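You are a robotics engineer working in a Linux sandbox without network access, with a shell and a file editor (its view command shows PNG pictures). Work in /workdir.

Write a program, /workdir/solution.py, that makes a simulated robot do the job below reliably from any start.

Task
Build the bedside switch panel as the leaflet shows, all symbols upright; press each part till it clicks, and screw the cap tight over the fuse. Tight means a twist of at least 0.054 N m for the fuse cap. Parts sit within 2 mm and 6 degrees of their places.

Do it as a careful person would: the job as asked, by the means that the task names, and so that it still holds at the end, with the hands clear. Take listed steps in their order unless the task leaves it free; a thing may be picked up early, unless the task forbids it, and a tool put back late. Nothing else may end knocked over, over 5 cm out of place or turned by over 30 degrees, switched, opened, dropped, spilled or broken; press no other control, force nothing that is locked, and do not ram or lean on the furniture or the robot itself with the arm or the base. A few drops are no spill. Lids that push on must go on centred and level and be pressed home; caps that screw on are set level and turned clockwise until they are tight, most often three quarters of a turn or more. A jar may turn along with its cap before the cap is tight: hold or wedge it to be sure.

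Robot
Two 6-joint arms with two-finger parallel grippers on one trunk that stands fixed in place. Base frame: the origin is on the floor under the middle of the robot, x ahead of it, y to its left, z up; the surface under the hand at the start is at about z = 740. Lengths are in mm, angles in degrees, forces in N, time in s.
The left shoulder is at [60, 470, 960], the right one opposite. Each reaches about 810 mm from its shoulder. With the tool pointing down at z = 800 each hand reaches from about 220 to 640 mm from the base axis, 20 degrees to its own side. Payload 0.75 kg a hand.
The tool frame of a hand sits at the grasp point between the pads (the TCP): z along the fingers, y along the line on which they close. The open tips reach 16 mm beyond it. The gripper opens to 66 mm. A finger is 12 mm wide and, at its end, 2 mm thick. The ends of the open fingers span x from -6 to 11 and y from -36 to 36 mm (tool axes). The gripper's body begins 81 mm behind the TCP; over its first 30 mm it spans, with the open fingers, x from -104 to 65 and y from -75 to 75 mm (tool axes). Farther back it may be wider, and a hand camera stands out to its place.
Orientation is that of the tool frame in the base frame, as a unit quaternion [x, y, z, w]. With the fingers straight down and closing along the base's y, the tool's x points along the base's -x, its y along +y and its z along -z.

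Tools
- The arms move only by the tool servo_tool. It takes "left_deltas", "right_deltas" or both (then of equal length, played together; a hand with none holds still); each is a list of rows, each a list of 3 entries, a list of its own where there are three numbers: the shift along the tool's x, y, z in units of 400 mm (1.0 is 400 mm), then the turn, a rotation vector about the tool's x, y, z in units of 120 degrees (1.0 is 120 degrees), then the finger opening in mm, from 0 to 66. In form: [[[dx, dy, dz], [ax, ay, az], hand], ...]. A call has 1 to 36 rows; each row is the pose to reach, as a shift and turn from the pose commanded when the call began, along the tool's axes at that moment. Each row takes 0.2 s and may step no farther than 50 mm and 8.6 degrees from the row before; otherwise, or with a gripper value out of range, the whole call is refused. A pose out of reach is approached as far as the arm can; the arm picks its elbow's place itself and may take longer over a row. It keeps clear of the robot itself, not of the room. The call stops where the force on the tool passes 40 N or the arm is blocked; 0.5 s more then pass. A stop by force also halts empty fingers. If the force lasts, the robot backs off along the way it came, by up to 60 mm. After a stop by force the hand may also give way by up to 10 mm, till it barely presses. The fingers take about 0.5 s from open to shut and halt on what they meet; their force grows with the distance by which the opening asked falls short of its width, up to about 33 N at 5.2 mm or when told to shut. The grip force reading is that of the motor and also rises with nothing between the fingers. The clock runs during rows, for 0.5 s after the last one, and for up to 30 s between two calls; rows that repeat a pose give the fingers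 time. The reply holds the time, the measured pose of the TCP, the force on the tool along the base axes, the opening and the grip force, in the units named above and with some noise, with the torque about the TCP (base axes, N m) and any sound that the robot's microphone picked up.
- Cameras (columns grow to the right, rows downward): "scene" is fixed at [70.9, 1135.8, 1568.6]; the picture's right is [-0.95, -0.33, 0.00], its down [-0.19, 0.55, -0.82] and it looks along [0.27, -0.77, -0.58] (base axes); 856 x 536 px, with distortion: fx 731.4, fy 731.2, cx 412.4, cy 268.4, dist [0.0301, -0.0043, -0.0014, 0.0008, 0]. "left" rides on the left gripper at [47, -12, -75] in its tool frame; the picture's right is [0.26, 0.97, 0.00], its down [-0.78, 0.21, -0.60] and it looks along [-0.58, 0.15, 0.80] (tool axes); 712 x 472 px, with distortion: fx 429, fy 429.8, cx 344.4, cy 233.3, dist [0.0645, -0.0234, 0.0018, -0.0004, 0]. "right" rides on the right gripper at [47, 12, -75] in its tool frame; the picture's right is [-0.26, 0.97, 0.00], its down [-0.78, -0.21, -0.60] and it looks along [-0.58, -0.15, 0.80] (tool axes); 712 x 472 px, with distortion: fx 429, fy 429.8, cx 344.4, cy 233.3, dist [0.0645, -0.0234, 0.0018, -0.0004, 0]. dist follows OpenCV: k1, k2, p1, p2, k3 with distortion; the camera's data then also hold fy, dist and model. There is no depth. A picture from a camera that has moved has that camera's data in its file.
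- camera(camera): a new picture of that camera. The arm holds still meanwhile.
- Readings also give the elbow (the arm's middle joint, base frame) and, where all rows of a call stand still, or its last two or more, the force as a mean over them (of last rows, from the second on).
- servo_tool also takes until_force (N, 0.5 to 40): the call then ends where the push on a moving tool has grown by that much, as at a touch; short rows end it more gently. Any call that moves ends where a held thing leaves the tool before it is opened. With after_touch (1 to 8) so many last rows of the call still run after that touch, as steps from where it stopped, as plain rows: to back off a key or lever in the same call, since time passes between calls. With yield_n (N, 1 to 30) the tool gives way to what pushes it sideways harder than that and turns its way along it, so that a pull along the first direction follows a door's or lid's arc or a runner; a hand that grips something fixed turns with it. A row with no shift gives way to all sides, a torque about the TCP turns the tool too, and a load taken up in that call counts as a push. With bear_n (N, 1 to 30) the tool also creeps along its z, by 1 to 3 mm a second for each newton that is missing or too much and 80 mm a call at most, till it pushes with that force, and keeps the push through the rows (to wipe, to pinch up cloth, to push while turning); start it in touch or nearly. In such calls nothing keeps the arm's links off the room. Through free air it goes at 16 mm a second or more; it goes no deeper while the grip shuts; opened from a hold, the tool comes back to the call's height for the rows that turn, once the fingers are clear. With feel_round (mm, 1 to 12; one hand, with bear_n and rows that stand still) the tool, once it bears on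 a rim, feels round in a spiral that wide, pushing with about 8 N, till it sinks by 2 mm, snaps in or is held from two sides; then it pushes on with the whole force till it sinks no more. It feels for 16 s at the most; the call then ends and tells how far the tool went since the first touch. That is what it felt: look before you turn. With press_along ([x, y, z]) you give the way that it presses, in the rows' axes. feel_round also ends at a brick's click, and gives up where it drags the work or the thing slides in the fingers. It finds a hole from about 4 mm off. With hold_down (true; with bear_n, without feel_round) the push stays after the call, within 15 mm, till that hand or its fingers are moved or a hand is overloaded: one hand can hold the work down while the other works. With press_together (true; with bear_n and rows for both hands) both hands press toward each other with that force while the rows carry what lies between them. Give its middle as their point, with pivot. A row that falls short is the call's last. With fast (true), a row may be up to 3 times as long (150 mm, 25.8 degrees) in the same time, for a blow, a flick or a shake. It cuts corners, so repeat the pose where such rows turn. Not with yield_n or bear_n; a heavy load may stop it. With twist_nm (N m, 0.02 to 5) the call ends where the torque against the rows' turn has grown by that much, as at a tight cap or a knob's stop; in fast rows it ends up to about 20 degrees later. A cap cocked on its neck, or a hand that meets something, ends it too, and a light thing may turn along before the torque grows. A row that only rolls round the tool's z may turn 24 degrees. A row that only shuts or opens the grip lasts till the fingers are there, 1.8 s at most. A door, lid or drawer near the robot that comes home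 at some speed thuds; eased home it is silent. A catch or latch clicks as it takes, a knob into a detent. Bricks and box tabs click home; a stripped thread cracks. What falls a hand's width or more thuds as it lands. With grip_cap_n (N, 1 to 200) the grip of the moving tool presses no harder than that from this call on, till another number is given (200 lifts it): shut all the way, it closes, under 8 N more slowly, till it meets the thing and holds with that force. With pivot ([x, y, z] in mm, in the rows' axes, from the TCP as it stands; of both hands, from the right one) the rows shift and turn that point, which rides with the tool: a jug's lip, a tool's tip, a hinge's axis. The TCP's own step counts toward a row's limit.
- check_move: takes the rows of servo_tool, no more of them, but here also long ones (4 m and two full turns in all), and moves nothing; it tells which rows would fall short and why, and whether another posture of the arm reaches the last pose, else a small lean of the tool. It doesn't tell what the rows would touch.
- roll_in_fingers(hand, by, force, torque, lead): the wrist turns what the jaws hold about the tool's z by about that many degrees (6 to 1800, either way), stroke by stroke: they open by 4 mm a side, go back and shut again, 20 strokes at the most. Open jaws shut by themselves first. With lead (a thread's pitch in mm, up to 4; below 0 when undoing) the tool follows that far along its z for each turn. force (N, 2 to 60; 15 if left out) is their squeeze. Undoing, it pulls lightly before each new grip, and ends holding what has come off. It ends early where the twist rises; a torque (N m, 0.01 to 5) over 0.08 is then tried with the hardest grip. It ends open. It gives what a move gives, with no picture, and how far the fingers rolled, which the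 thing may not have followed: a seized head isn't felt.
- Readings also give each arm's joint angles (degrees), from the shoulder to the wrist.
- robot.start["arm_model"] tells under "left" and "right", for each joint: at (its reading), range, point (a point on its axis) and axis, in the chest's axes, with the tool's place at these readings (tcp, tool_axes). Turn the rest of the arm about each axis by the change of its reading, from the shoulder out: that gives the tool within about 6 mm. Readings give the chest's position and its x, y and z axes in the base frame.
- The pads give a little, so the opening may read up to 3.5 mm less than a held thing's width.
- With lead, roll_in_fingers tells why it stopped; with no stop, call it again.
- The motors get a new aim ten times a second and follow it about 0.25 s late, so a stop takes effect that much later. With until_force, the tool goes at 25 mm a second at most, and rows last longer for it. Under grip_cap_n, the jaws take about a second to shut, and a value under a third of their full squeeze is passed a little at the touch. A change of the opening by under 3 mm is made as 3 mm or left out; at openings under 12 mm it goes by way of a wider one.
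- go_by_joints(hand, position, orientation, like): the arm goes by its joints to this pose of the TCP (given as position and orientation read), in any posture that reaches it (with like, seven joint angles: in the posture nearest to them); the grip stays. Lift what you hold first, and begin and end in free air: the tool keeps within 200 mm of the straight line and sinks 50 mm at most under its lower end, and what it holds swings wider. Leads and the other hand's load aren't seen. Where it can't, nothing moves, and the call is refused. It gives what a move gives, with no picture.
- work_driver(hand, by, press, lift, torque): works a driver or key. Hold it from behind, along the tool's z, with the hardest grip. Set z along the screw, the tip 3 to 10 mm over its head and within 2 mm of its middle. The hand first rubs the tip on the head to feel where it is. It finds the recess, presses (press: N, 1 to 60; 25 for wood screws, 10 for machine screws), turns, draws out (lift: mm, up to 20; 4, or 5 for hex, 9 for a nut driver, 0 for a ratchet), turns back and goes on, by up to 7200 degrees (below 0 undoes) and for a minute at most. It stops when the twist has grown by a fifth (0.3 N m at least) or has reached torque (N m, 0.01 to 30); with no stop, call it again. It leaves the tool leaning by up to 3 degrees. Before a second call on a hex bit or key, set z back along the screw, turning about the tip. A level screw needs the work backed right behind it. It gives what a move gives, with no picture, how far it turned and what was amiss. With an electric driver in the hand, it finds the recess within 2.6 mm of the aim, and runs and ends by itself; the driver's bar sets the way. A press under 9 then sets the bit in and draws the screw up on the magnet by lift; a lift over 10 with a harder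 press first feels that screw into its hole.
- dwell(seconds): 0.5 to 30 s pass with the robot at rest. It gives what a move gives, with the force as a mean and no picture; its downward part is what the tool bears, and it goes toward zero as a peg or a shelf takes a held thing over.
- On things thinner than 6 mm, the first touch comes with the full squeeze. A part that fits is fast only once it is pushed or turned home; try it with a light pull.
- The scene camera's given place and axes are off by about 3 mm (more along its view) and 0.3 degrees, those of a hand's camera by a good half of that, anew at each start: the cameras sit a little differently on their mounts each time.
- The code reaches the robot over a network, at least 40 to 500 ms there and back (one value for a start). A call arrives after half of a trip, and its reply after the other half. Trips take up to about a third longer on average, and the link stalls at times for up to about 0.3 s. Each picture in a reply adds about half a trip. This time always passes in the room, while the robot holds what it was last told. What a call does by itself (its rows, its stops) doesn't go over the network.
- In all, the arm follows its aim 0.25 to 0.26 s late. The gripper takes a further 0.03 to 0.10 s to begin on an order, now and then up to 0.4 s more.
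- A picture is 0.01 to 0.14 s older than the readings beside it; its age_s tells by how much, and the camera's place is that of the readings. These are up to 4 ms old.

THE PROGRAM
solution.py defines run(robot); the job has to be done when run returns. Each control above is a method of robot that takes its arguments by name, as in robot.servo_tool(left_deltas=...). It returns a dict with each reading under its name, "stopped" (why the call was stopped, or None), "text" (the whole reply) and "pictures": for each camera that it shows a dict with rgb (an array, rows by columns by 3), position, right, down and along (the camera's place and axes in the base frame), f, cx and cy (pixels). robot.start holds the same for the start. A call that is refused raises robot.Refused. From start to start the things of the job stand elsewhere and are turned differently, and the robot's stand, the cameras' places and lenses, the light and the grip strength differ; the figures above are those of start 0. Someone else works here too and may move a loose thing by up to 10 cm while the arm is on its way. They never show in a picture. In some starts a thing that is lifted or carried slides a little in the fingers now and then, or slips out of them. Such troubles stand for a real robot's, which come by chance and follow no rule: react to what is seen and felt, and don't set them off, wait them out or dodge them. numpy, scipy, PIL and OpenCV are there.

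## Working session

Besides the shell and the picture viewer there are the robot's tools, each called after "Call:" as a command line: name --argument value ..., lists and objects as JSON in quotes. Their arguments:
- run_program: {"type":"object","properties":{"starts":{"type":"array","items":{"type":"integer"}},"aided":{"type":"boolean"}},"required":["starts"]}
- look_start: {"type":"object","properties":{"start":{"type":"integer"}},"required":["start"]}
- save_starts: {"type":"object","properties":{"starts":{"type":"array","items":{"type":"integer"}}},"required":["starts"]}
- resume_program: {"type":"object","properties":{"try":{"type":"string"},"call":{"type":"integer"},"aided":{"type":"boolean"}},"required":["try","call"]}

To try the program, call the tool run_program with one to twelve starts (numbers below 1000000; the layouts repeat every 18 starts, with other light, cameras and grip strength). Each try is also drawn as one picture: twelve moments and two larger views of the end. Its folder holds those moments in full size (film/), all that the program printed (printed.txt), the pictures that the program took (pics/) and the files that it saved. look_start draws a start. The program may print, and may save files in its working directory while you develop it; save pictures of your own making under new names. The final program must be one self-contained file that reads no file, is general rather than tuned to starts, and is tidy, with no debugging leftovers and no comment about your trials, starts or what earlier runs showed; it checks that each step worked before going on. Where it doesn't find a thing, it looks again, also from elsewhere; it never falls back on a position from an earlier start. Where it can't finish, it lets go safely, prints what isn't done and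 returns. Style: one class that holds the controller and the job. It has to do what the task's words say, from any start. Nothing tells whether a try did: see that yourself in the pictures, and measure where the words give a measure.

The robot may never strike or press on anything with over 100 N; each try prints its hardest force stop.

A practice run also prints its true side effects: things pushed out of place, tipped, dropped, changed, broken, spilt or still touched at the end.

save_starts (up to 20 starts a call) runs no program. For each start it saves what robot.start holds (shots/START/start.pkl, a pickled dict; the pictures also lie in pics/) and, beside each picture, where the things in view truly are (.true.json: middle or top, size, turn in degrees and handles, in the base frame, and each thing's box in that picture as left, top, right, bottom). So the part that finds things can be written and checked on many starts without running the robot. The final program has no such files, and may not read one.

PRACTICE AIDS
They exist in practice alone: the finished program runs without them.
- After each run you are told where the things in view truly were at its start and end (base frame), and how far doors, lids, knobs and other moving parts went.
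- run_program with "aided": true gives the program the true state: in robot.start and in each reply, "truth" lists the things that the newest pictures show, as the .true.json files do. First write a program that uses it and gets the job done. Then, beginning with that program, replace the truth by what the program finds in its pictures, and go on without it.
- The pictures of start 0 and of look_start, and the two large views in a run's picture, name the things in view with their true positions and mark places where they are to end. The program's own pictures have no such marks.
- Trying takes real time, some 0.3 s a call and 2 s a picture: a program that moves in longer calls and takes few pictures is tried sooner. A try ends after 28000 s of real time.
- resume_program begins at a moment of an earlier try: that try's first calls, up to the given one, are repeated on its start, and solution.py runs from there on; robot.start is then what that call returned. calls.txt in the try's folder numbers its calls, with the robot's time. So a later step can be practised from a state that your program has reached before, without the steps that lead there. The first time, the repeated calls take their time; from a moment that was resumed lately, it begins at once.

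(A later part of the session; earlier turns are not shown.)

```bash
cd /workdir && cat src/k_handle.py
```

```text
    # ------------------------------------------------------------ handling

    def observe(self, thing, pictures):
        """Updates a thing's pose from pictures taken near it. False if it isn't there."""
        if thing.kind == 'fuse' and not thing.fallen:
            return self.observe(self.block, pictures) and self.find_fuse(pictures)
        fit = self.fit_near(thing, pictures, thing.pose)
        enough = 0.68 if thing.shape.radius > 50 else 1 if not thing.checked else 0.52 if thing.kind in ROUND else 0.6
        share = fit.share * (fit.count > 20)
        if share > enough:
            thing.pose = fit.pose
        elif thing.shape.radius > 50 and len(pictures) < 2:  # too little of it shows to tell where it has gone
            return False
        else:
            found = self.find(thing, pictures, square(centre(thing), 20 + thing.shape.radius / 5), thing.fallen)
            rival = self.fit_near(thing, pictures, thing.pose).share + 0.15 if found else 0
            if thing.kind in MODULES and share > max(0.62, rival):
                thing.pose = fit.pose  # a module all right, but of another colour or in a glare
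            elif not found:
                return False
        self.clutter[spread(stamp([thing]), 12) > 0] = 0
        thing.checked = True
        for picture in reversed(pictures):
            if thing.kind not in MARKS or self.read_face(thing, picture):
                break
        return True

    def nearer_hand(self, point):
        return min(SIDE, key=lambda hand: norm(point - shoulder(hand)) + 300 * bool(self.arms[hand].held))

    def inspect(self, thing, hand=None, turns=((-35, -10), (35, -20))):
        """Looks at a thing from near by."""
        pictures = self.views(hand or self.nearer_hand(centre(thing)), centre(thing), 150 + thing.shape.radius, turns)
        return bool(pictures) and self.observe(thing, pictures)

    def track_down(self, thing, pictures, region):
        """Looks from near by at the places that pictures suggest for a thing. False if it is at none of them."""
        if thing.kind == 'fuse' and not thing.fallen:
            return self.find(thing, pictures, region) and self.inspect(thing)
        tried = []
        for _, pose in self.trials(thing, pictures, region, thing.fallen, 0.5):
            if len(tried) < 4 and all(apart(pose, other)[0] > 25 for other in tried):
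                tried.append(pose)
                thing.pose, thing.known, thing.checked = pose, False, False
                if self.inspect(thing) and thing.pose is not None:
                    return True
        thing.pose = None
        return False

    def find_aloft(self, thing, hand, guess):
        """Looks for a part that lies loose on the panel, first at a guessed pose. Gives pictures that show it."""
        pictures = self.views(hand, centre(self.panel) + 25 * Z, 260, ((-60, 20), (60, 20), (0, -10)))
        for stage in ('guess', 'search') if pictures else ():
            poses = [guess]
            if stage == 'search':
                region = square(centre(self.panel), 100 + thing.shape.radius / 2)
                poses = [pose for _, pose in self.search(thing, pictures, region, odd=True, aloft=True)[:12]]
            fits = [self.fit(thing, pictures, FREE, pose, [self.panel], reach=10) for pose in poses]
            fits = [self.fit(thing, pictures, FREE, fit.pose, [self.panel]) for fit in fits]
            for fit in sorted(fits, key=lambda fit: -fit.share):
                twin = thing.kind not in PLATES and overlap(Record(shape=thing.shape, pose=fit.pose), self.panel)
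                if fit.count > 60 and fit.share > 0.6 and not twin:
                    thing.pose, thing.checked, thing.known = fit.pose, True, False
                    return pictures
        return []

    def relocate(self, thing):
        """Looks for a thing round where it last was, on the panel if it has fallen, then all over the table."""
        last, thing.pose, thing.checked = thing.pose, None, False
        if last is not None:
            point = np.r_[last[:2, 3], TABLE + 15]
            pictures = self.views(self.nearer_hand(point), point, 300, ((-45, -15), (0, -25), (45, -15)))
            if self.track_down(thing, pictures, square(point, 150)):
                return
        if thing.fallen and self.find_aloft(thing, self.nearer_hand(centre(self.panel)), self.panel.pose @ thing.seat):
            return
        for skew in (25, -25):
            pictures = self.survey('left', skew) + self.survey('right', skew)
            if thing.kind in MODULES:
                self.share_out(pictures)
            if thing.pose is not None and self.inspect(thing) and thing.pose is not None \
                    or self.track_down(thing, pictures, AREA):
                return
        thing.pose = None
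        raise Setback('it is nowhere to be seen')

    def take_stock(self, pictures):
        """Finds all the things anew in pictures of the whole table."""
        for thing in self.things:
            if thing.kind in SMALL:
                thing.pose, thing.known, thing.checked = None, False, False
        for thing in (self.panel, self.part('frame'), self.part('cover')):
            if not self.observe(thing, pictures):
                self.relocate(thing)
        self.find(self.part('fuse'), pictures, AREA)
        self.share_out(pictures)
        for kind in ('knob', 'cap'):
            self.find(self.part(kind), pictures, AREA)
        self.carve(pictures)

    def peer(self, thing, hand, tool):
        """Takes the hand to where it sees what it is about to grip."""
        target = tool[:3, 3] + 12 * tool[:3, 2]
        poses = np.array([shift(*target) @ shift(*-tool[:3, 3]) @ tool @ shift(x=back, z=-away)
                          for away in (72, 90, 110, 135) for back in (12, -5)])
        fine = np.isfinite(self.effort(hand, poses, 66, self.terrain(), 8))
        self.travel(hand, poses[fine.argmax()] if fine.any() else shift(z=55) @ tool, 66)
        return self.snap(hand)

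    def take(self, thing, choose):
        """Grips a thing as a plan has it, after a last look. Gives the plan."""
        plan, confirmed = choose(), False
        for _ in range(6):
            hand, tool, last = plan.hand, thing.pose @ plan.grip, centre(thing)
            if not self.observe(thing, [self.peer(thing, hand, tool)]) and not confirmed:
                self.relocate(thing)
                plan, confirmed = choose(), norm(centre(thing) - last) < 6
                continue
            if thing.pose is None:
                self.relocate(thing)
            if any(np.greater(apart(tool, thing.pose @ plan.grip), (5, 4))):
                plan = choose()
            if thing.kind in MARKS and not thing.known and (plan.spot is None or thing.kind in ROUND):
                self.inspect(thing, hand, [(angle + self.random.uniform(-15, 15), 15) for angle in (-60, 0, 60)])
                if thing.pose is None:
                    self.relocate(thing)
                plan = choose()
                continue
            distance, angle = apart(tool, thing.pose @ plan.grip)
            if plan.hand == hand and distance < 25 and angle < 32:
                break
        else:
            raise Setback('it could not be made out')
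        arm, landed = self.arms[hand], True
        for aside in (0, -3, 3)[:3 if thing.kind in PLATES else 1]:  # a finger may land on a thin bar
            tool = thing.pose @ plan.grip @ shift(x=aside)
            if landed:
                self.settle(hand, shift(z=14) @ tool @ shift(z=-14), 1.2, 3, opening=min(plan.width + 15, 66))
                landed = not self.settle(hand, tool, 1.0, 3, step=6)
        if not landed and abs(self.fingers(hand, 0) - plan.width + 1) < 3.5:
            arm.held, arm.hold, arm.grip = thing, arm.width, inv(thing.pose) @ self.tool(hand)
            arm.grip = arm.grip @ shift(y=(inv(arm.grip) @ plan.grip)[1, 3])
            return plan
        self.release(hand, plan.width + 15)
        arm.missed.append(tool)
        thing.checked = False
        raise Setback('the fingers missed it')

    def release(self, hand, opening=None, lift=45):
        """Opens the fingers and lifts the hand."""
        arm = self.arms[hand]
        arm.held = None
        self.fingers(hand, min(66, arm.width + 12 if opening is None else opening))
        self.slide(hand, shift(z=lift) @ self.tool(hand), step=15)

    def bands(self, pose, picture):
        """From 0 to 2: how well the fuse's look speaks for a pose. Its body and its top are lighter than its caps."""
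        camera = self.camera(picture)
        side = 2.5 * unit((inv(pose) @ camera)[:3, 3] * [1, 1, 0])
        points = np.array([side + 3.5 * Z, side + 6.5 * Z, side + 23 * Z, 25 * Z])
        pixels = project(picture, camera, apply(pose, points))
        foot, body, head, end = np.log(sample(blur(picture.rgb[..., 2], 1.5), pixels[None])[0] + 6)
        return np.clip((body - foot) / 0.3, 0, 1) + np.clip((end - head) / 0.6, 0, 1)

    def check_hold(self, hand):
        """Looks how the held part sits in the fingers. Gives the picture."""
        arm, picture = self.arms[hand], self.snap(hand)
        thing, pads = arm.held, arm.grip @ shift(z=12)

        def slipped(freedom, reach, *slips):
            poses = [thing.pose @ pads @ shift(x, 0, z) @ turn('y', tilt) @ inv(pads) for x, z, tilt in product(*slips)]
            return [self.fit(thing, [picture], freedom, pose, reach=reach, joint=pads) for pose in poses]

        def merit(fit):
            distance, angle = apart(fit.pose @ pads, thing.pose @ pads)
            return fit.share + 0.3 * self.bands(fit.pose, picture) - distance ** 2 / 200 - angle / 500

        if thing.kind == 'fuse':
            end = project(picture, self.camera(picture), apply(thing.pose, 25 * Z))[0]
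            cv2.circle(picture.mask, tuple(np.int32(end)), 22, 1, -1)  # it shows between the fingers
            fit = max(slipped(PINCHED, 3.5, np.arange(-3, 4, 1.5), [0], range(-24, 25, 6)), key=merit)
        else:
            fits = slipped(HELD, 7, [0], [0], [0])
            if fits[0].share < 0.6:
                fits += slipped(HELD, 5, (-4, 0, 4), (0, 4), range(-24, 25, 12))
            fit = max(fits, key=lambda fit: fit.share)
        if fit.share > 0.45 and fit.count > 20:
            thing.pose, arm.grip = fit.pose, inv(fit.pose) @ self.tool(hand)
        return picture

    def put(self, hand, pose):
        """Sets the held part down at a pose on the table."""
        arm = self.arms[hand]
        thing = arm.held
        self.travel(hand, shift(z=22) @ pose @ arm.grip)
        self.check_hold(hand)
        tool = pose @ arm.grip
        tool[2, 3] += max(0, 0.5 - lowest(tool, finger_points(arm.width), stamp([])))
        self.settle(hand, shift(z=6) @ tool, 1.5, 2, step=10)
        self.slide(hand, tool, step=3)
        thing.pose = shift(*(self.tool(hand) - tool)[:2, 3]) @ pose
        self.release(hand)

    def put_away(self, hand):
        """Sets the held part down wherever that can be done with the grip that it has."""
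        arm = self.arms[hand]
        terrain = self.terrain(arm.held)
        poses, drawback = self.places(arm.held, terrain)
        ways = Record(poses=arm.grip[None], widths=np.array([arm.width]))
        cost = self.grip_efforts(arm.held, ways, poses, terrain)[list(SIDE).index(hand), :, 0] + drawback
        below = shift(z=-lowest(arm.held.pose, foot_points(arm.held.shape), terrain.heights)) @ arm.held.pose
        self.put(hand, poses[cost.argmin()] if np.isfinite(cost).any() else below)

    def set_aside(self, thing, spared):
        """Puts a part elsewhere on the table, away from where a thing is and the panel is to be."""
        room = [Record(shape=HALO, pose=shift(*centre(spared)[:2], TABLE)), Record(shape=BULK, pose=self.site())]
        self.unload(thing)
        plan = self.take(thing, lambda: self.plan(thing, room))
        self.put(plan.hand, plan.spot)

    def unload(self, thing):
        """Sets aside what lies on a plate or in its windows."""
        for other in self.others(thing) if thing.kind in PLATES else []:
            if other.kind in SMALL + ROUND and inside(centre(other), thing, 5) and self.accessible(other):
                self.set_aside(other, thing)

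    def make_room(self, thing):
        """Looks more closely at and round a part for which no grip is free, and if need be sets a neighbour aside."""
        hand = self.nearer_hand(centre(thing))
        pictures = self.views(hand, centre(thing), 220, ((-60, -10), (0, 10), (60, -10)))
        if not pictures or not self.observe(thing, pictures):
            self.relocate(thing)
        self.carve(pictures, [thing])
        for _ in range(2):
            unknown = np.argwhere((self.clutter > 8) & (spread(stamp([thing]), 90) > 0))
            for i, j in self.random.permutation(unknown)[:1]:
                self.carve(self.views(hand, np.array([MAP_X[i], MAP_Y[j], TABLE]), 260, ((0, -10),)), [thing])
        neighbour = self.hindrance(thing)
        if neighbour:
            self.set_aside(neighbour, thing)

    def plan_drag(self):
        """The grip on a wall of the base from which a straight pull, which lets it swing, ends nearest to its berth.
        If a plate is in the way, the pull only brings it out toward the robot."""
        ways, terrain = grips('base'), self.terrain(self.panel)
        holds, partial = np.tile(ways.poses, (2, 1, 1)), np.repeat([False, True], len(ways.poses))
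        points = holds[:, :3, 3] * [1, 1, 0]
        way = [np.tile(self.panel.pose, (len(points), 1, 1))]
        pull = (apply(self.berth, points) - apply(self.panel.pose, points)) / 24
        pull[partial, 1] = 0
        for _ in range(24):
            lever = np.einsum('nij,nj->ni', way[-1][:, :3, :3], points)
            swing = np.degrees(np.cross(lever, pull)[:, 2] / (BASE_SWING ** 2 + norm(lever, axis=1) ** 2))
            way.append(shift(*pull.T) @ way[-1] @ shift(*points.T) @ turn('z', swing) @ shift(*-points.T))
        way = np.array(way)
        tools = way @ holds
        cost = apart(way[-1], self.berth)[1] / 5 + partial * np.where(24 * pull[:, 0] < -60, 12, 999)
        cost += 0.1 * self.crossings(way[::4], terrain.heights > 0).sum(0)
        cost += 0.3 * (self.crossings(way[2::2], self.floors()) - 3).clip(0).sum(0)
        cost = cost + [self.effort(hand, tools[::12], 19, terrain).sum(0) for hand in SIDE] - self.poised(tools[0])
        side, index = np.unravel_index(cost.argmin(), cost.shape)
        if not np.isfinite(cost.min()):
            raise Setback('no hand reaches the base')
        return Record(hand=list(SIDE)[side], grip=holds[index], width=4, spot=way[1:, index])

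    def hemmed_in(self):
        """The small parts that the panel, built up at its berth, would put out of reach."""
        bulk = [Record(shape=BULK, pose=self.berth)]
        return [thing for thing in self.others(None) if thing.kind in SMALL and inside(centre(thing), bulk[0], 130)
                and not self.accessible(thing, bulk)]

    def in_lane(self, plan):
        """Marks the lane of a pull and gives the small parts that the base would run into or hem in."""
        poses = *plan.spot[::2], *line(plan.spot[-1], self.berth, 15, 5)
        lane = spread(stamp([Record(shape=self.panel.shape, pose=pose) for pose in poses]), 12) > 0
        self.lane |= lane
        return [thing for thing in self.others(None) if thing.kind in SMALL and lane[stamp([thing]) > 0].any()] \
            + self.hemmed_in()

    def clear_lane(self):
        """Sets aside the small parts that are in the way of the base."""
        doubts = 2
        for _ in 2 * self.parts:
            plan = self.plan_drag()
            due = sorted(self.in_lane(plan), key=lambda thing: -abs(centre(thing)[1]))
            moves = [(thing, self.panel) for thing in due if self.accessible(thing)] \
                or [(other, thing) for thing in due if self.setbacks < 6 and (other := self.hindrance(thing))]
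            if moves:
                self.set_aside(*moves[0])
            elif doubts and self.strays(plan.hand):
                doubts -= 1
                self.take_stock(self.survey(plan.hand) + self.survey(self.other(plan.hand)))
            else:
                break

    def plan_free_drag(self):
        """A pull with nothing in its lane; only in the end one that nudges a part which cannot be taken."""
        plan = self.plan_drag()
        for thing in self.in_lane(plan):
            self.blocked = None if self.accessible(thing) else thing
            if self.setbacks < 4 or not self.blocked:
                raise Setback(f'the {thing.kind} lies in its way')
        self.blocked = None
        return plan

    def bring_base(self):
        """Pulls the base to where both hands can work on it."""
        for thing in (self.panel, *self.parts):
            if thing.pose is None:
                self.relocate(thing)
        hand = 'right'
        for _ in range(7):
            self.berth, self.lane[:] = self.choose_berth(), False
            if np.subtract(*self.berth_efforts(np.array([self.panel.pose, self.berth]))) < 1.5:
                break
            self.clear_lane()
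            plan = self.take(self.panel, self.plan_free_drag)
            hand, grip = plan.hand, self.arms[plan.hand].grip
            self.follow(hand, self.angles(hand, plan.spot @ grip))
            self.settle(hand, plan.spot[-1] @ grip, 3, 2)
            self.panel.pose, self.panel.checked = plan.spot[-1], False
            self.release(hand)
            if not self.inspect(self.panel, hand):
                self.relocate(self.panel)
        else:
            raise Setback('it does not come to its place')
        pictures = [picture for hand in (hand, self.other(hand)) for distance, angle, lean in PANEL_VIEWS
                    for picture in self.views(hand, centre(self.panel), distance, [(angle, lean)])]
        good, share = self.calibrate_by(pictures, [self.panel])
        if share < 0.6:
            raise Setback('the pictures of it do not agree')
        self.keep(good)
        self.berth, self.lane[:] = self.panel.pose, False
        for thing in self.hemmed_in():
            if self.setbacks < 8 and self.accessible(thing):
                self.set_aside(thing, self.panel)
        self.berth, self.moored = None, True
```

```bash
cd /workdir && cat src/l_job.py
```

```text
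    # ------------------------------------------------------------ fitting the parts

    def see_panel(self, pictures, part, strict=True):
        """Takes the panel's pose from pictures in which a part hides some of it. False if too little shows."""
        fit = self.fit(self.panel, pictures, NEAR, others=[part], reach=7)
        shown = fit.count >= 60 and fit.share >= 0.5
        if strict and fit.count >= 60 and not shown:
            self.panel.checked = False
            raise Setback('the panel is not as it was')
        self.seen = fit.pose if shown else self.panel.pose
        self.panel.pose = shift(*self.seen[:2, 3], TABLE) @ turn('z', heading(self.seen))
        return shown

    def peek(self, hand, picture):
        """Looks at the panel from aside, past a held part that hides it in a picture, and comes back."""
        held, start = self.arms[hand].held, self.tool(hand)
        moves = np.array([shift(*move) for move in product(range(-120, 121, 60), range(-120, 121, 60), (30, 70))])
        moves = moves[np.isfinite(self.effort(hand, moves @ start))]
        shown = [len(self.seen_edges(picture, move @ self.camera(picture), self.panel, self.panel.pose,
                                     [Record(shape=held.shape, pose=move @ held.pose)])) for move in moves]
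        self.travel(hand, moves[np.argmax(np.minimum(shown, 150) - norm(moves[:, :3, 3], axis=1) / 4)] @ start)
        self.see_panel([self.snap(hand)], held)
        self.travel(hand, start)

    def choose_seat(self, hand):
        """The pose on the panel that suits the arm best for the held part; for the cap, one that leaves it a turn."""
        arm = self.arms[hand]
        seats = self.seats(arm.held, np.eye(4))
        poses = self.panel.pose @ seats @ arm.grip
        q = self.angles(hand, poses)
        way = abs(q[:, 5] - 120 * SIDE[hand]) / 50 if arm.held.kind == 'cap' else abs(q - arm.q).sum(-1) / 1000
        cost = np.nan_to_num(self.effort(hand, poses) + way, nan=np.inf, posinf=np.inf)
        if not np.isfinite(cost.min()):
            raise Setback('its seat is out of reach')
        return seats[cost.argmin()]

    def sink(self, hand, tool):
        """Lowers the held part gently to a pose, wiggling it if it catches. False if it stays above."""
        self.slide(hand, tool, step=1.5, push=0)
        for down, across in WIGGLES.get(self.arms[hand].held.kind, WIGGLES['module']):
            above = self.miss(hand, tool)[2]
            if above > 2.7 and down > 3:
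                self.wiggle(hand, tool, down, across)
            elif above > 2.7:
                self.wiggle(hand, shift(z=above - 0.5) @ tool, down, across)
                self.slide(hand, tool, step=1.5, push=0)
        return self.miss(hand, tool)[2] <= 2.7

    def enter(self, hand, seat):
        """Lowers the held part into its seat, anew if it catches. Gives the tool's pose for the seat."""
        arm = self.arms[hand]
        hover, stages, depths = STAGES.get(arm.held.kind, STAGES['module'])
        self.travel(hand, shift(z=hover) @ self.panel.pose @ seat @ arm.grip)
        inward = unit((shoulder(hand) - centre(arm.held)) * [1, 1, 0])
        for near, aside in AIMS[:None if arm.held.kind in ROUND else 8]:
            picture = self.check_hold(hand)
            if not self.see_panel([picture], arm.held):
                self.peek(hand, picture)
            tool = self.seen @ seat @ arm.grip
            aim = shift(*(near * inward + aside * np.cross(Z, inward))) @ tool
            if all(self.settle(hand, shift(z=height) @ aim, 0.6, 3, step=4) and self.miss(hand, aim)[2] < height + 3
                   for height in stages) and all(self.sink(hand, shift(z=height) @ aim) for height in depths):
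                return shift(*self.miss(hand, tool)[:2] / 2) @ tool
            self.slide(hand, shift(z=hover - self.miss(hand, aim)[2]) @ self.tool(hand), step=10)
        raise Setback('it does not go in')

    def press(self, hand, tool, limit, rise=5):
        """Presses down toward a pose, harder and harder up to a force, till something clicks. Gives the gap left."""
        arm, snaps = self.arms[hand], self.snaps
        for push in range(2, 60, rise):
            if not self.slide(hand, tool, push=-push * Z, step=4):
                return self.miss(hand, tool)[2]
            if self.snaps > snaps or not 0.4 * push - 4 < arm.force[2] < limit:
                break
        gap = self.miss(hand, tool)[2]
        self.follow(hand, [arm.q] * 4, push=-np.linspace(0.7 * push, 1, 4)[:, None] * Z)
        return gap

    def point_at(self, hand, point):
        """Brings shut fingers over a point of the panel, if need be the other hand's. Gives the hand and its pose."""
        bearings, leans = (grid.ravel() for grid in np.meshgrid(np.arange(0, 360, 15), (0, -12, 12, 25)))
        for hand, panel in ((hand, self.seen), (self.other(hand), self.panel.pose)):
            poses = shift(z=7 * np.sin(np.radians(abs(leans)))) @ tool_at(apply(panel, point)[0], bearings, leans)
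            cost = self.effort(hand, poses) + abs(self.angles(hand, poses) - self.arms[hand].q).sum(-1) / 300
            if np.isfinite(cost).any():
                tool = poses[np.nanargmin(cost + abs(leans) / 20)]
                self.travel(hand, shift(z=26) @ tool, 0)
                self.settle(hand, shift(z=14) @ tool, 1.2, 2, step=7)
                return hand, tool
        raise Setback('that is out of reach')

    def press_on(self, hand, point, limit=40, rise=5, wiggles=(4, 6, 8)):
        """Presses on a point of the panel, wiggling what stands too high there. Gives the gap left."""
        snaps, (hand, tool) = self.snaps, self.point_at(hand, point)
        self.slide(hand, tool, step=3, push=-2 * Z)
        for across in wiggles:
            if self.miss(hand, tool)[2] > 6:
                self.wiggle(hand, shift(z=5) @ tool, 5, across)
        gap = self.miss(hand, tool)[2]
        if gap <= 6 and self.snaps == snaps:
            gap = self.press(hand, tool, limit, rise)
        self.slide(hand, shift(z=35) @ tool, step=15)
        return gap

    def press_home(self, hand, thing, tries):
        """Presses on a part that stands in its seat till something clicks. False if it stands too high for that."""
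        snaps = self.snaps
        for x, rise in ((0, 5), (0, 13), (45, 13), (-45, 13), (0, 22))[:tries]:
            point = apply(thing.seat, np.array([x * (thing.kind in PLATES), 0, top(thing.kind)]))[0]
            if self.snaps == snaps and self.press_on(hand, point, 40, rise, (4, 6, 8) * (thing.kind not in PLATES)) > 6:
                return False
        return True

    def misfit(self, plate, panel):
        """Three points on top of a plate, in the panel's frame, and how far each is from where it belongs."""
        points = prism([(0, 0), (-50, 0), (50, 0)], top(plate.kind))
        lying, seats = inv(panel) @ plate.pose, self.seats(plate, np.eye(4))
        at = apply(lying, points)
        return at, at - apply(seats[apart(seats, lying)[1].argmin()], points)

    def square_up(self, hand, plate):
        """Looks how a plate lies on the panel and drags it with the fingertips till it has sunk into its seat."""
        plate.fallen = True
        for drags in range(7):
            pictures = self.find_aloft(plate, hand, plate.pose)
            if not pictures:
                break
            self.see_panel(pictures, plate, strict=False)
            at, off = self.misfit(plate, self.seen)
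            aside, sunk = norm(off[:, :2], axis=1), off[:, 2].max() < 3.5
            if sunk and aside.max() < 2 + 0.8 * drags:  # little of the base shows under a plate
                return
            if aside.max() > 15:
                break
            k = np.argmax(aside + [0.7, 0, 0])
            way = -self.seen[:3, :3] @ (off[k] * [1, 1, 0])
            finger, tool = self.point_at(hand, at[k])
            self.slide(finger, tool, step=3, push=-3 * Z)
            tool = shift(*way + 2.5 * (not sunk) * unit(way)) @ self.tool(finger)
            self.slide(finger, tool, step=0.6, push=4 * (unit(way) - Z))
            self.slide(finger, shift(z=35) @ self.tool(finger), step=15)
        raise Setback('it lies askew')

    def loose(self):
        """How many of the fitted parts have not clicked, or have sprung loose again."""
        return sum(part.fitted and part.kind not in ('fuse', 'cap') for part in self.parts) + self.pops - self.snaps

    def secure(self):
        """Presses on the fitted parts in turn, the likeliest first, till none is loose."""
        fitted = [part for part in self.parts if part.fitted]
        for thing in fitted[-1:] + fitted[:1] + fitted[-2:0:-1]:
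            above = [part for part in fitted if norm(part.seat[:2, 3] - thing.seat[:2, 3]) < 1][-1]
            if self.loose() > 0 and above.kind != 'fuse':
                self.press_home(self.nearer_hand((self.panel.pose @ thing.seat)[:3, 3]), above, 2)

    def rolls(self, hand, tool, way):
        """Poses in which the tool goes round the cap's neck as far as the wrist can; way 1 is clockwise."""
        neck = (self.panel.pose @ self.part('cap').seat)[:3, 3]
        poses = shift(*neck) @ turn('z', -way * np.arange(6, 300, 6)) @ shift(*-neck) @ tool
        return poses[np.minimum.accumulate(np.minimum(self.room(hand, poses) + 4,
                                                      150 - abs(self.angles(hand, poses)[:, 5]))
                                           + 20 * (np.arange(len(poses)) < 3)) > 0]

    def take_cap_anew(self, hand, way):
        """Lets go of the cap on its neck, turns the wrist against the way and takes the cap again."""
        cap = self.part('cap')
        self.fingers(hand, 34)
        for stage in ('turn', 'centre'):
            self.see_panel([self.snap(hand)], cap)
            tool = tool_at((self.seen @ cap.seat)[:3, 3] + 8 * Z, heading(self.tool(hand)))
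            cap.pose = self.panel.pose @ cap.seat
            self.settle(hand, tool, 0.6, 3, step=5)
            if stage == 'turn':
                self.follow(hand, self.angles(hand, np.vstack([tool[None], self.rolls(hand, tool, -way)])))
        if self.fingers(hand, 0) < 10:
            cap.fallen, cap.checked = True, False
            self.release(hand, 66)
            raise Setback('it is not on its neck')
        return tool

    def turn_cap(self, hand, tool, way, most):
        """Turns the cap on its neck by so many degrees, or till it stands firm against two grips running.
        Gives the angle."""
        arm, twists, firm = self.arms[hand], [], 0
        for _ in range(12):
            poses, width, begun = self.rolls(hand, tool, way), arm.width, len(twists)
            for k in range(0, len(poses) - 1, 2):
                pair = shift(z=-way * k / 40) @ poses[k:k + 2]
                free = self.follow(hand, self.angles(hand, pair), push=-3 * Z) and arm.width > width - 1.5
                twists.append(way * arm.twist)
                if not free or len(twists) > max(8, begun + 2) and np.mean(twists[-3:]) > np.median(twists) + 0.06:
                    firm += 1
                    break
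                if 12 * len(twists) > most:
                    return most
            else:
                firm = 0
            if firm == 2:
                break
            tool = self.take_cap_anew(hand, way)
        return 12 * len(twists)

    def screw(self, hand, tool):
        """Screws the cap, which stands on its neck, tight, and feels whether it has come down."""
        arm = self.arms[hand]
        cap, arm.held = arm.held, None
        angle = self.turn_cap(hand, shift(z=3.8) @ tool, 1, 1500)
        self.release(hand, 30)
        cap.pose = self.panel.pose @ cap.seat
        if abs(self.press_on(hand, apply(cap.seat, 19 * Z)[0], 5)) > 2.2:
            self.slide(hand, shift(z=-45) @ self.tool(hand), 34, step=6)
            self.turn_cap(hand, self.take_cap_anew(hand, -1), -1, angle % 1500 + 30)
            arm.held, arm.hold, arm.grip = cap, arm.width, inv(shift(z=4) @ cap.pose) @ self.tool(hand)
            raise Setback('it does not take the thread')

    def check_fuse(self, hand):
        """Looks whether the fuse stands in its holder: it is light and grey, its holder yellow and the hole dark."""
        fuse = self.part('fuse')
        fuse.pose = self.panel.pose @ fuse.seat
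        for view in ((0, -15), (-30, 10), (30, 20)):
            for picture in self.views(hand, centre(fuse), 150, [view]):
                self.see_panel([picture], fuse)
                pixels = project(picture, self.camera(picture), apply(self.seen @ fuse.seat, prism(circle(1), 20, 25)))
                tone = sample(np.float32(picture.tone), pixels[None])[0]
                if ((tone[:, 1] > -0.25) & (tone[:, 2] > -0.6)).mean() > 0.25:
                    return
        fuse.fallen, fuse.checked = True, False
        raise Setback('it is not in its holder')

    def insert(self, thing, hand):
        """Fits the held part."""
        arm, snaps = self.arms[hand], self.snaps
        tool = self.enter(hand, self.choose_seat(hand))
        if thing.kind == 'cap':
            self.screw(hand, tool)
        else:
            if self.snaps == snaps and thing.kind not in ('cover', 'fuse') and norm(arm.grip[:2, 3]) < 50:
                self.press(hand, tool, 22)
            self.release(hand, arm.width + 9)
        if thing.kind == 'fuse':
            self.check_fuse(hand)
        if self.snaps == snaps and thing.kind not in ('fuse', 'cap'):
            self.finish(thing, hand)
        self.count_in(thing, True)

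    def finish(self, thing, hand):
        """Presses home a part that lies at its seat."""
        if thing.kind in PLATES:
            self.square_up(hand, thing)
        self.count_in(thing, True)
        if not self.press_home(hand, thing, 5):
            self.count_in(thing, False)
            raise Setback('it does not go down')

    def count_in(self, thing, fitted):
        """Counts a part that is at its seat as one with the panel, or as loose."""
        thing.pose, thing.fitted, thing.fallen, thing.checked = self.panel.pose @ thing.seat, fitted, not fitted, False
        added = [(colour, apply(part.seat, solid))
                 for part in self.parts if part.fitted for colour, solid in part.shape.solids]
        self.panel.shape = make_shape(*SHAPES['base'].solids, *added, step=4)

    def install(self, thing):
        """Takes a part from where it lies to its seat, changing the grip on the table as often as need be."""
        if thing.fitted:
            return
        if not self.moored:
            self.bring_base()
        for other in self.parts:
            lost = other.pose is None or other.fallen and not other.checked
            if lost and (other is thing or thing.kind in PLATES and not other.fitted):
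                self.relocate(other)
        if thing.kind in PLATES and norm(self.misfit(thing, self.panel.pose)[1][:, :2], axis=1).max() < 12:
            return self.finish(thing, self.nearer_hand(centre(thing)))
        self.unload(thing)
        for _ in range(10):
            plan = self.take(thing, lambda: self.plan(thing))
            if plan.spot is None:
                return self.insert(thing, plan.hand)
            self.put(plan.hand, plan.spot)
        raise Setback('no grip leads to its seat')

    # ------------------------------------------------------------ the job

    def prepare(self):
        """Surveys the table, calibrates both arms on the big parts and finds the small ones."""
        big = [self.panel, self.part('frame'), self.part('cover')]
        pictures = self.survey('right') + self.survey('left')
        for thing in big:
            found = self.search(thing, pictures, (380, 700, -560, 560))
            if not found:
                raise Setback(f'the {thing.kind} is not to be seen')
            thing.pose = found[0][1]
        self.calibrate_by(pictures, big, rough=True)
        for hand, plate in (('left', big[1]), ('right', big[2])):
            pictures += self.views(hand, centre(plate), 235, ((-75, -10), (-25, 15), (25, -30), (75, -10)))
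            pictures += self.views(hand, centre(self.panel), 270, ((0, -10),))
        for _ in range(2):
            good, share = self.calibrate_by(pictures, big)
        if share < 0.75 or min(sum(sighting.hand == hand for sighting in good) for hand in SIDE) < 6:
            raise Setback('the pictures do not agree')
        self.brim = self.find_brim(pictures)
        self.find(self.part('fuse'), pictures, AREA)
        self.share_out(pictures)
        for thing, picture in product(self.parts, pictures):
            if thing.kind in WIDE and thing.pose is not None and not thing.known:
                self.read_face(thing, picture)
        for thing in self.parts:
            thing.known = thing.checked = False
        for thing in big:
            thing.checked = True
        self.carve(pictures)
        for kind in ('knob', 'cap'):
            self.track_down(self.part(kind), pictures, AREA)
        self.carve(pictures)
        self.keep(good)

    def attempt(self, what, step, *arguments, tries=7):
        """Does a step, starting it again after a setback. False if it never worked."""
        for self.setbacks in range(tries):
            try:
                self.recover()
                step(*arguments)
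                return True
            except Exception as setback:
                self.report(what, setback)
        return False

    @staticmethod
    def report(what, setback):
        print(f'{what}: {setback}')

    def recover(self):
        """Makes sure of the panel's place and empties the hands."""
        if self.moored and not self.panel.checked:
            self.relocate(self.panel)
            self.moored = self.part('frame').fitted  # a bare base is pulled back
        for hand, arm in self.arms.items():
            if arm.held:
                self.put_away(hand)
        thing, self.blocked = self.blocked, None
        if thing and thing.pose is not None:
            self.make_room(thing)

    def retire(self):
        for hand in SIDE:
            self.park(hand)

    def run(self):
        ready = bool(self.sightings) or self.attempt('survey', self.prepare, tries=3)
        ready = ready and (self.moored or self.attempt('base', self.bring_base, tries=12))
        for thing in self.parts:
            loose = self.loose()
            ready = ready and (thing.fitted or self.attempt(thing.kind, self.install, thing))
            if self.loose() > max(loose, 0):
                self.attempt('pressing what is loose', self.secure, tries=2)
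        self.moored = False
        self.attempt('clearing the hands', self.retire, tries=3)
        left = [thing.kind for thing in self.parts if not thing.fitted]
        if left:
            print('Not fitted: ' + ', '.join(left))
        if self.loose() > 0:
            print('A part has not clicked home.')
        elif not left:
            print('The panel is built.')


def run(robot):
    PanelBuilder(robot).run()
```

```bash
cd /workdir && cat src/c_optics.py src/d_0init.py src/e_look.py src/f_fit.py
```

```text
# ---------------------------------------------------------------- pictures

FINGER = [np.array([(-7, 0.8, 16), (8, 0.8, 16), (-7, 3, 16), (8, 3, 16), (-21, 4, -55), (21, 5, -42), (-21, 20, -55),
                    (21, 26, -42)]),
          np.array([(18.5 + x, y, z - 53.5) for x, z in circle(10.7) for y in (6, 36)])]
# Against the mat: log of red over green, of blue over green, range of log brightness, share that glare may wash out.
TONES = {'mat': (0, 0, -0.7, 0.4, 0), 'dark': (0.16, 0.14, -0.7, 0, 0), 'sooty': (0.16, 0.14, -1.5, 0, 0),
         'black': (0.17, 0.12, -1.8, -0.4, 0), 'slate': (0.13, 0.16, -0.1, 0.4, 0), 'grey': (0.16, 0.14, 0.15, 0.55, 0),
         'steel': (0.17, 0.08, -0.2, 1.5, 0), 'white': (0.21, 0.05, 0.45, 1.5, 0.7), 'cream': (0.22, 0.02, 0, 1.5, 0.7),
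         'pale': (0.21, 0.04, 0.3, 0.65, 0), 'gold': (0.48, -0.54, -0.6, 0.2, 0.2),
         'wood': (0.45, -0.29, -0.2, 0.5, 0.2), 'brown': (0.64, -0.27, -1, 0, 0.2), 'red': (1.5, 0, -0.6, 0.4, 0.7),
         'yellow': (0.37, -1.45, 0, 0.8, 0.7), 'green': (-0.78, -0.47, -0.5, 0.2, 0.6),
         'blue': (-0.55, 0.62, -0.3, 0.5, 0.6)}
# How far a fit may shift and turn a shape, along and about x, y and z.
FLAT, NEAR, FREE = np.array([[20, 20, 0.01, 0.01, 0.01, 20], [4, 4, 2, 0.3, 0.3, 2], [20] * 6])
HELD, PINCHED = np.array([[2, 2, 2, 5, 5, 5], [0.7, 1, 0.3, 0.5, 5, 0.5]])


def project(picture, camera, points):
    image = apply(inv(camera), points) @ picture.lens.T
    return image[..., :2] / np.maximum(image[..., 2:], 1)


def sample(image, pixels):
    pixels = np.float32(np.clip(pixels, -99, 9999))
    return np.float32(cv2.remap(image, pixels[..., 0], pixels[..., 1], cv2.INTER_LINEAR))


def shows(picture, pixels):
    return sample(picture.mask, pixels[None])[0] > 0.9


def blur(image, sigma):
    return cv2.GaussianBlur(image, (0, 0), sigma)


def fill(mask, size):
    """A mask with its gaps up to this size filled."""
    return cv2.morphologyEx(np.float32(mask), cv2.MORPH_CLOSE, np.ones((size, size)))


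def given_camera(shot):
    pose = shift(*shot['position'])
    pose[:3, :3] = Rotation.from_matrix(np.transpose([shot['right'], shot['down'], shot['along']])).as_matrix()
    return pose


def tones(rgb):
    """Hue and brightness of each pixel against those of the green mat near it."""
    red, green, blue = np.moveaxis(np.log(blur(rgb, 0.8) + 6), -1, 0)
    tone = np.dstack([red - green, blue - green, (red + green + blue) / 3])
    few = tone[4::8, 4::8]
    greenish = (abs(few[..., 0] + few[..., 1] + 0.32) < 0.13) & (abs(few[..., 0] - few[..., 1] + 0.07) < 0.25)
    usual = np.median(np.vstack([few[greenish & (few[..., 2] > 3.7)], [(-0.19, -0.12, 4.65)] * 20]), 0)
    weight = np.float32(likeness(few - usual, 'mat'))[..., None]
    near = (blur((few - usual) * weight, 10) / (blur(weight, 10)[..., None] + 0.05))
    return np.float32(tone - usual - cv2.resize(near, tone.shape[1::-1]))


def likeness(tone, colour, shade=0.0):
    """From 0 to 1: how well tones suit a colour; shade allows for darker faces."""
    red, blue, low, high, wash = TONES[colour]
    gap, fade = tone[..., :2] - np.float32([red, blue]), np.float32([0.17 - red, 0.1 - blue])
    if wash:
        gap = (gap - np.clip(gap @ fade / (fade @ fade), 0, wash)[..., None] * fade) / (1 + wash)
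    excess = tone[..., 2] - np.clip(tone[..., 2], low - shade, high)
    return np.exp(-200 * (gap[..., 0] ** 2 + gap[..., 1] ** 2) - 35 * excess ** 2)


def square(point, reach):
    return point[0] - reach, point[0] + reach, point[1] - reach, point[1] + reach


# ---------------------------------------------------------------- the work area

AREA = (255, 690, -620, 600)
MAP_X, MAP_Y = np.arange(100, 900, 2.5), np.arange(-800, 800, 2.5)
SURVEY = [(340, 0), (570, 10), (590, 180), (340, 130), (275, 170), (330, 260), (590, 350), (340, 390), (275, 370),
          (330, 520), (580, 510)]
PANEL_VIEWS = [(270, -70, -10), (200, -20, 10), (200, 25, -25), (240, 70, -10)]  # distance, turn, lean
FINGER_POINTS = np.array([(x, y, z) for z, xs, ys in ((16, (-6, 0.5, 7), (0, 3)), (6, (-8, 1, 11), (0, 6)),
                                                      (-6, (-11, 2, 15), (0, 9)), (-22, (-14, 2, 19), (0, 14)))
                          for x in xs for y in ys], float)
BODY_POINTS = np.array([(x, y, -81) for x in (-104, -70, -36, 0, 33, 65) for y in (-75, -38, 0, 38, 75)]
                       + [(x, y, -45) for x in (-20, 35) for y in (-56, -30, 30, 56)], float)


def cells(points):
    """Indices of points in a map of the work area."""
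    return tuple(np.clip(np.round((points[..., k] - axis[0]) / 2.5).astype(int), 0, len(axis) - 1)
                 for k, axis in enumerate((MAP_X, MAP_Y)))


def stamp(things):
    """Map of the heights of these things."""
    heights = np.zeros((len(MAP_X), len(MAP_Y)), np.float32)
    solids = [apply(thing.pose, solid) for thing in things for _, solid in thing.shape.solids]
    for corners in sorted(solids, key=lambda corners: corners[:, 2].max()):
        hull = cv2.convexHull(np.int32(cells(corners)[::-1]).T.copy())
        cv2.fillConvexPoly(heights, hull, corners[:, 2].max() - TABLE)
    return heights


def spread(heights, reach):
    size = 2 * round(reach / 2.5) + 1
    return cv2.dilate(heights, cv2.getStructuringElement(cv2.MORPH_ELLIPSE, (size, size)))


def lowest(poses, points, heights):
    """How far the lowest of some points that ride on each pose stays above a map."""
    places = apply(poses, points)
    return (places[..., 2] - TABLE - heights[cells(places)]).min(-1)


def finger_points(opening):
    points = FINGER_POINTS + opening / 2 * Y
    return np.vstack([points, points * [1, -1, 1]])


def foot_points(shape):
    """Points all over the box round a shape."""
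    return np.array(list(product(*(np.linspace(low, high, int((high - low) / 20) + 2)
                                   for low, high in zip(shape.corners.min(0), shape.corners.max(0))))))


class Setback(Exception):
    """A step that didn't work out."""


class PanelBuilder:
    """Controller and job."""

    def __init__(self, robot):
        self.robot, self.random = robot, np.random.default_rng(0)
        self.snaps = self.pops = 0  # how often a part was heard to click home and to spring loose
        self.arms = {hand: Record(errors=0 * ERROR_SPREAD, opening=66.0, held=None, parked=False, barred=[], missed=[])
                     for hand in SIDE}
        self.note(robot.start)
        for hand, arm in self.arms.items():
            arm.mount = inv(arm.read) @ given_camera(robot.start['pictures'][hand])
            self.lose_aim(hand)
        self.panel, self.block = new_thing('base'), new_thing('block')
        self.parts = [new_thing(kind, seat) for kind, seat in LEAFLET]
        self.things = [self.panel, self.block, *self.parts]
        self.clutter = stamp([]) + 80  # how high unknown things may stand
        self.mat = stamp([]) > 0  # where things may be put down
        self.brim = np.inf  # the y from which on the table may be pale
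        self.lane = stamp([]) > 0  # what has to stay free for the base to pass
        self.sightings = []  # of big parts, on which the arms are calibrated
        self.moored = False  # whether the base has come to where it is worked on
        self.setbacks = 0  # in the present step; the more there were, the more its plans vary
        self.blocked = None  # a part for which no grip was free
        self.seen = None  # the panel's pose as the working arm last saw it, that arm's errors included
        self.berth = None  # where the panel is to go, till it is there

    def part(self, kind):
        return next(thing for thing in self.things if thing.kind == kind)

    # ------------------------------------------------------------ pictures

    def camera(self, picture):
        """True pose of the camera that took a picture."""
        arm = self.arms[picture.hand]
        return true_tool(picture.hand, arm.errors, picture.q) @ arm.mount @ from_vector(arm.errors[12:])

    def snap(self, hand):
        return self.develop(hand, self.robot.camera(camera=hand)['pictures'][hand])

    def develop(self, hand, shot):
        """A picture freed of distortion, with a mask of what the fingers leave to be seen."""
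        lens = np.array([[shot['f'], 0, shot['cx']], [0, shot['fy'], shot['cy']], [0, 0, 1]])
        rgb = cv2.undistort(np.float32(shot['rgb']) + 1, lens, np.array(shot['dist']))
        tone = np.float16(tones(rgb))
        picture = Record(hand=hand, lens=lens, rgb=np.uint8(blur(rgb, 0.6) * 0.996), tone=tone)
        packed = cache(lambda colour: cv2.dilate(np.uint8(255 * likeness(np.float32(tone), colour)), np.ones((3, 3))))
        picture.likes = lambda colour: packed(colour) / np.float32(255)
        picture.mask = cv2.erode(np.float32(rgb[..., 0] > 0.99), np.ones((9, 9)), borderValue=0)
        arm = self.arms[hand]
        picture.q = inverse(hand, given_camera(shot) @ inv(arm.mount))
        for solid, side in product(FINGER, (-1, 1)):
            corners = project(picture, arm.mount @ from_vector(arm.errors[12:]),
                              (solid + arm.width / 2 * Y) * [1, side, 1])
            cv2.fillConvexPoly(picture.mask, cv2.convexHull(np.int32(corners)), 0)
        if not arm.held:
            picture.mask = cv2.erode(picture.mask, np.ones((21, 21)))
        return picture

    def look(self, hand, point, distance, bearing=None, lean=-10):
        """A picture of a point from about this distance, bearing and lean; None if the arm can't take one."""
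        arm = self.arms[hand]
        bearings, leans = (grid.ravel() for grid in np.meshgrid(np.arange(0, 360, 15), np.arange(-30, 31, 10)))
        sight = apply(arm.mount, np.array([0, -0.25, 0.97]) * distance)[0]
        poses = tool_at(point, bearings, leans) @ shift(*(TIP * Z - sight))
        cost = self.effort(hand, poses, 66, self.terrain(), 20) + abs(leans - lean) / 30
        cost += abs(self.angles(hand, poses) - arm.q).sum(-1) / 300 if bearing is None \
            else abs(wrap(bearings - bearing)) / 40
        if not np.isfinite(cost).any():
            return None
        self.travel(hand, poses[np.nanargmin(cost)], 66)
        picture = self.snap(hand)
        if arm.held:
            picture.mask *= 1 - self.covered(picture, [arm.held])
        return picture

    def survey(self, hand, skew=0):
        """Pictures of a hand's half of the table."""
        side = SIDE[hand]
        pictures = [self.look(hand, [x, side * y, TABLE], 340, 180 + side * (skew - (470 - y) / 12)) for x, y in SURVEY]
        return [picture for picture in pictures if picture]

    def views(self, hand, point, distance, turns):
        """Pictures of a point from several sides, given as turns from the way that the arm comes, and leans."""
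        way = shoulder(hand) - point
        pictures = [self.look(hand, point, distance, np.degrees(np.arctan2(way[1], way[0])) + angle, lean)
                    for angle, lean in turns]
        return [picture for picture in pictures if picture]

    # ------------------------------------------------------------ fitting shapes to edges

    def seen_edges(self, picture, camera, thing, pose, others=()):
        """Indices of the edge points of a thing that nothing known hides from the camera."""
        shape = thing.shape
        ways = unit((inv(pose) @ camera)[:3, 3] - shape.points)
        facing = np.einsum('nfk,nk->nf', shape.faces, ways) > 0.03
        rounded = (shape.faces[:, 0] * shape.faces[:, 1]).sum(-1) > 0.6
        index = np.nonzero((~rounded | (facing[:, 0] != facing[:, 1]))
                           & shows(picture, project(picture, camera, apply(pose, shape.points))))[0]
        for planes, place in [(shape.planes, pose)] + [(other.shape.planes, other.pose) for other in others]:
            move = inv(place) @ pose
            hits = cast(planes, apply(move, shape.points[index]), ways[index] @ move[:3, :3].T, 0.15)
            index = index[np.isinf(hits).all(1)]
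        return index

    def match_edges(self, picture, camera, shape, pose, index, reach, hub):
        """For edge points: how a small move of the thing about a hub shifts each across its edge, how far off the
        picture has that edge (pixels), and how distinct it is there."""
        points = apply(pose, shape.points[index])
        at = project(picture, camera, points)
        along = unit(project(picture, camera, points + 0.1 * shape.along[index] @ pose[:3, :3].T) - at)
        across = along @ [[0, 1], [-1, 0]]
        rates = np.stack([((project(picture, camera, points + 0.01 * axis) - at) * across).sum(-1) / 0.01
                          for axis in (X, Y, Z)], -1)
        rates = np.c_[rates, np.radians(np.cross(points - hub, rates))]
        steps = np.arange(-int(2.5 * reach) - 3, int(2.5 * reach) + 3.1, 0.5)
        profile = sum(sample(picture.rgb, at[:, None] + steps[:, None] * across[:, None] + k * along[:, None])
                      for k in (-2, 0, 2)) / 3
        slope = norm(profile[:, 2:] - profile[:, :-2], axis=-1)
        low, peak, high, steps = slope[:, :-2], slope[:, 1:-1], slope[:, 2:], steps[2:-2]
        merit = (peak > low) * (peak >= high) * peak / (peak + 8) * np.exp(-0.3 * (steps / reach) ** 2)
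        best = np.arange(len(at)), merit.argmax(1)
        low, peak, high = low[best], peak[best], high[best]
        offset = steps[best[1]] + np.clip(0.25 * (low - high) / np.minimum(low - 2 * peak + high, -1e-6), -1, 1)
        return rates, offset, (merit[best] > 0) * peak ** 2 / (peak ** 2 + 36)

    def fit(self, thing, pictures, freedom=FLAT, pose=None, others=(), reach=5.0, joint=None):
        """Shifts and turns a thing's shape onto its edges in pictures. freedom: the spread allowed along and about
        x, y and z, or the axes of a joint on the thing. Gives the pose, the share of edges met, their number and
        the fit's stiffness."""
        pose = start = thing.pose if pose is None else pose
        pivot, axes = (0 * Z, np.eye(3)) if joint is None else (joint[:3, 3], (pose @ joint)[:3, :3])
        axes = np.kron(np.eye(2), axes)
        cameras, stiff = [self.camera(picture) for picture in pictures], axes / np.square(freedom) @ axes.T
        for count, reach in enumerate(np.geomspace(reach, 1, 9)):
            if count in (0, 5):
                seen = [self.seen_edges(p, c, thing, pose, others) for p, c in zip(pictures, cameras)]
            hub = apply(pose, pivot)[0]
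            parts = [self.match_edges(p, c, thing.shape, pose, index, reach, hub)
                     for p, c, index in zip(pictures, cameras, seen) if len(index)]
            if not parts:
                return Record(pose=start, share=0.0, count=0, stiff=stiff)
            rates, offset, weight = (np.concatenate(part) for part in zip(*parts))
            gone = np.r_[hub - apply(start, pivot)[0], to_vector(pose @ inv(start))[3:]]
            step = np.zeros(6)
            for _ in range(4):
                pull = rates.T * weight / (1 + ((offset - rates @ step) / (0.6 * reach)) ** 2) / (2 * reach ** 2)
                step = np.linalg.solve(pull @ rates + stiff, pull @ offset - stiff @ gone)
            pose = shift(*hub) @ from_vector(step) @ shift(*-hub) @ pose
        return Record(pose=pose, share=(weight * (abs(offset) < 1.2)).mean(), count=len(weight), stiff=pull @ rates)
```

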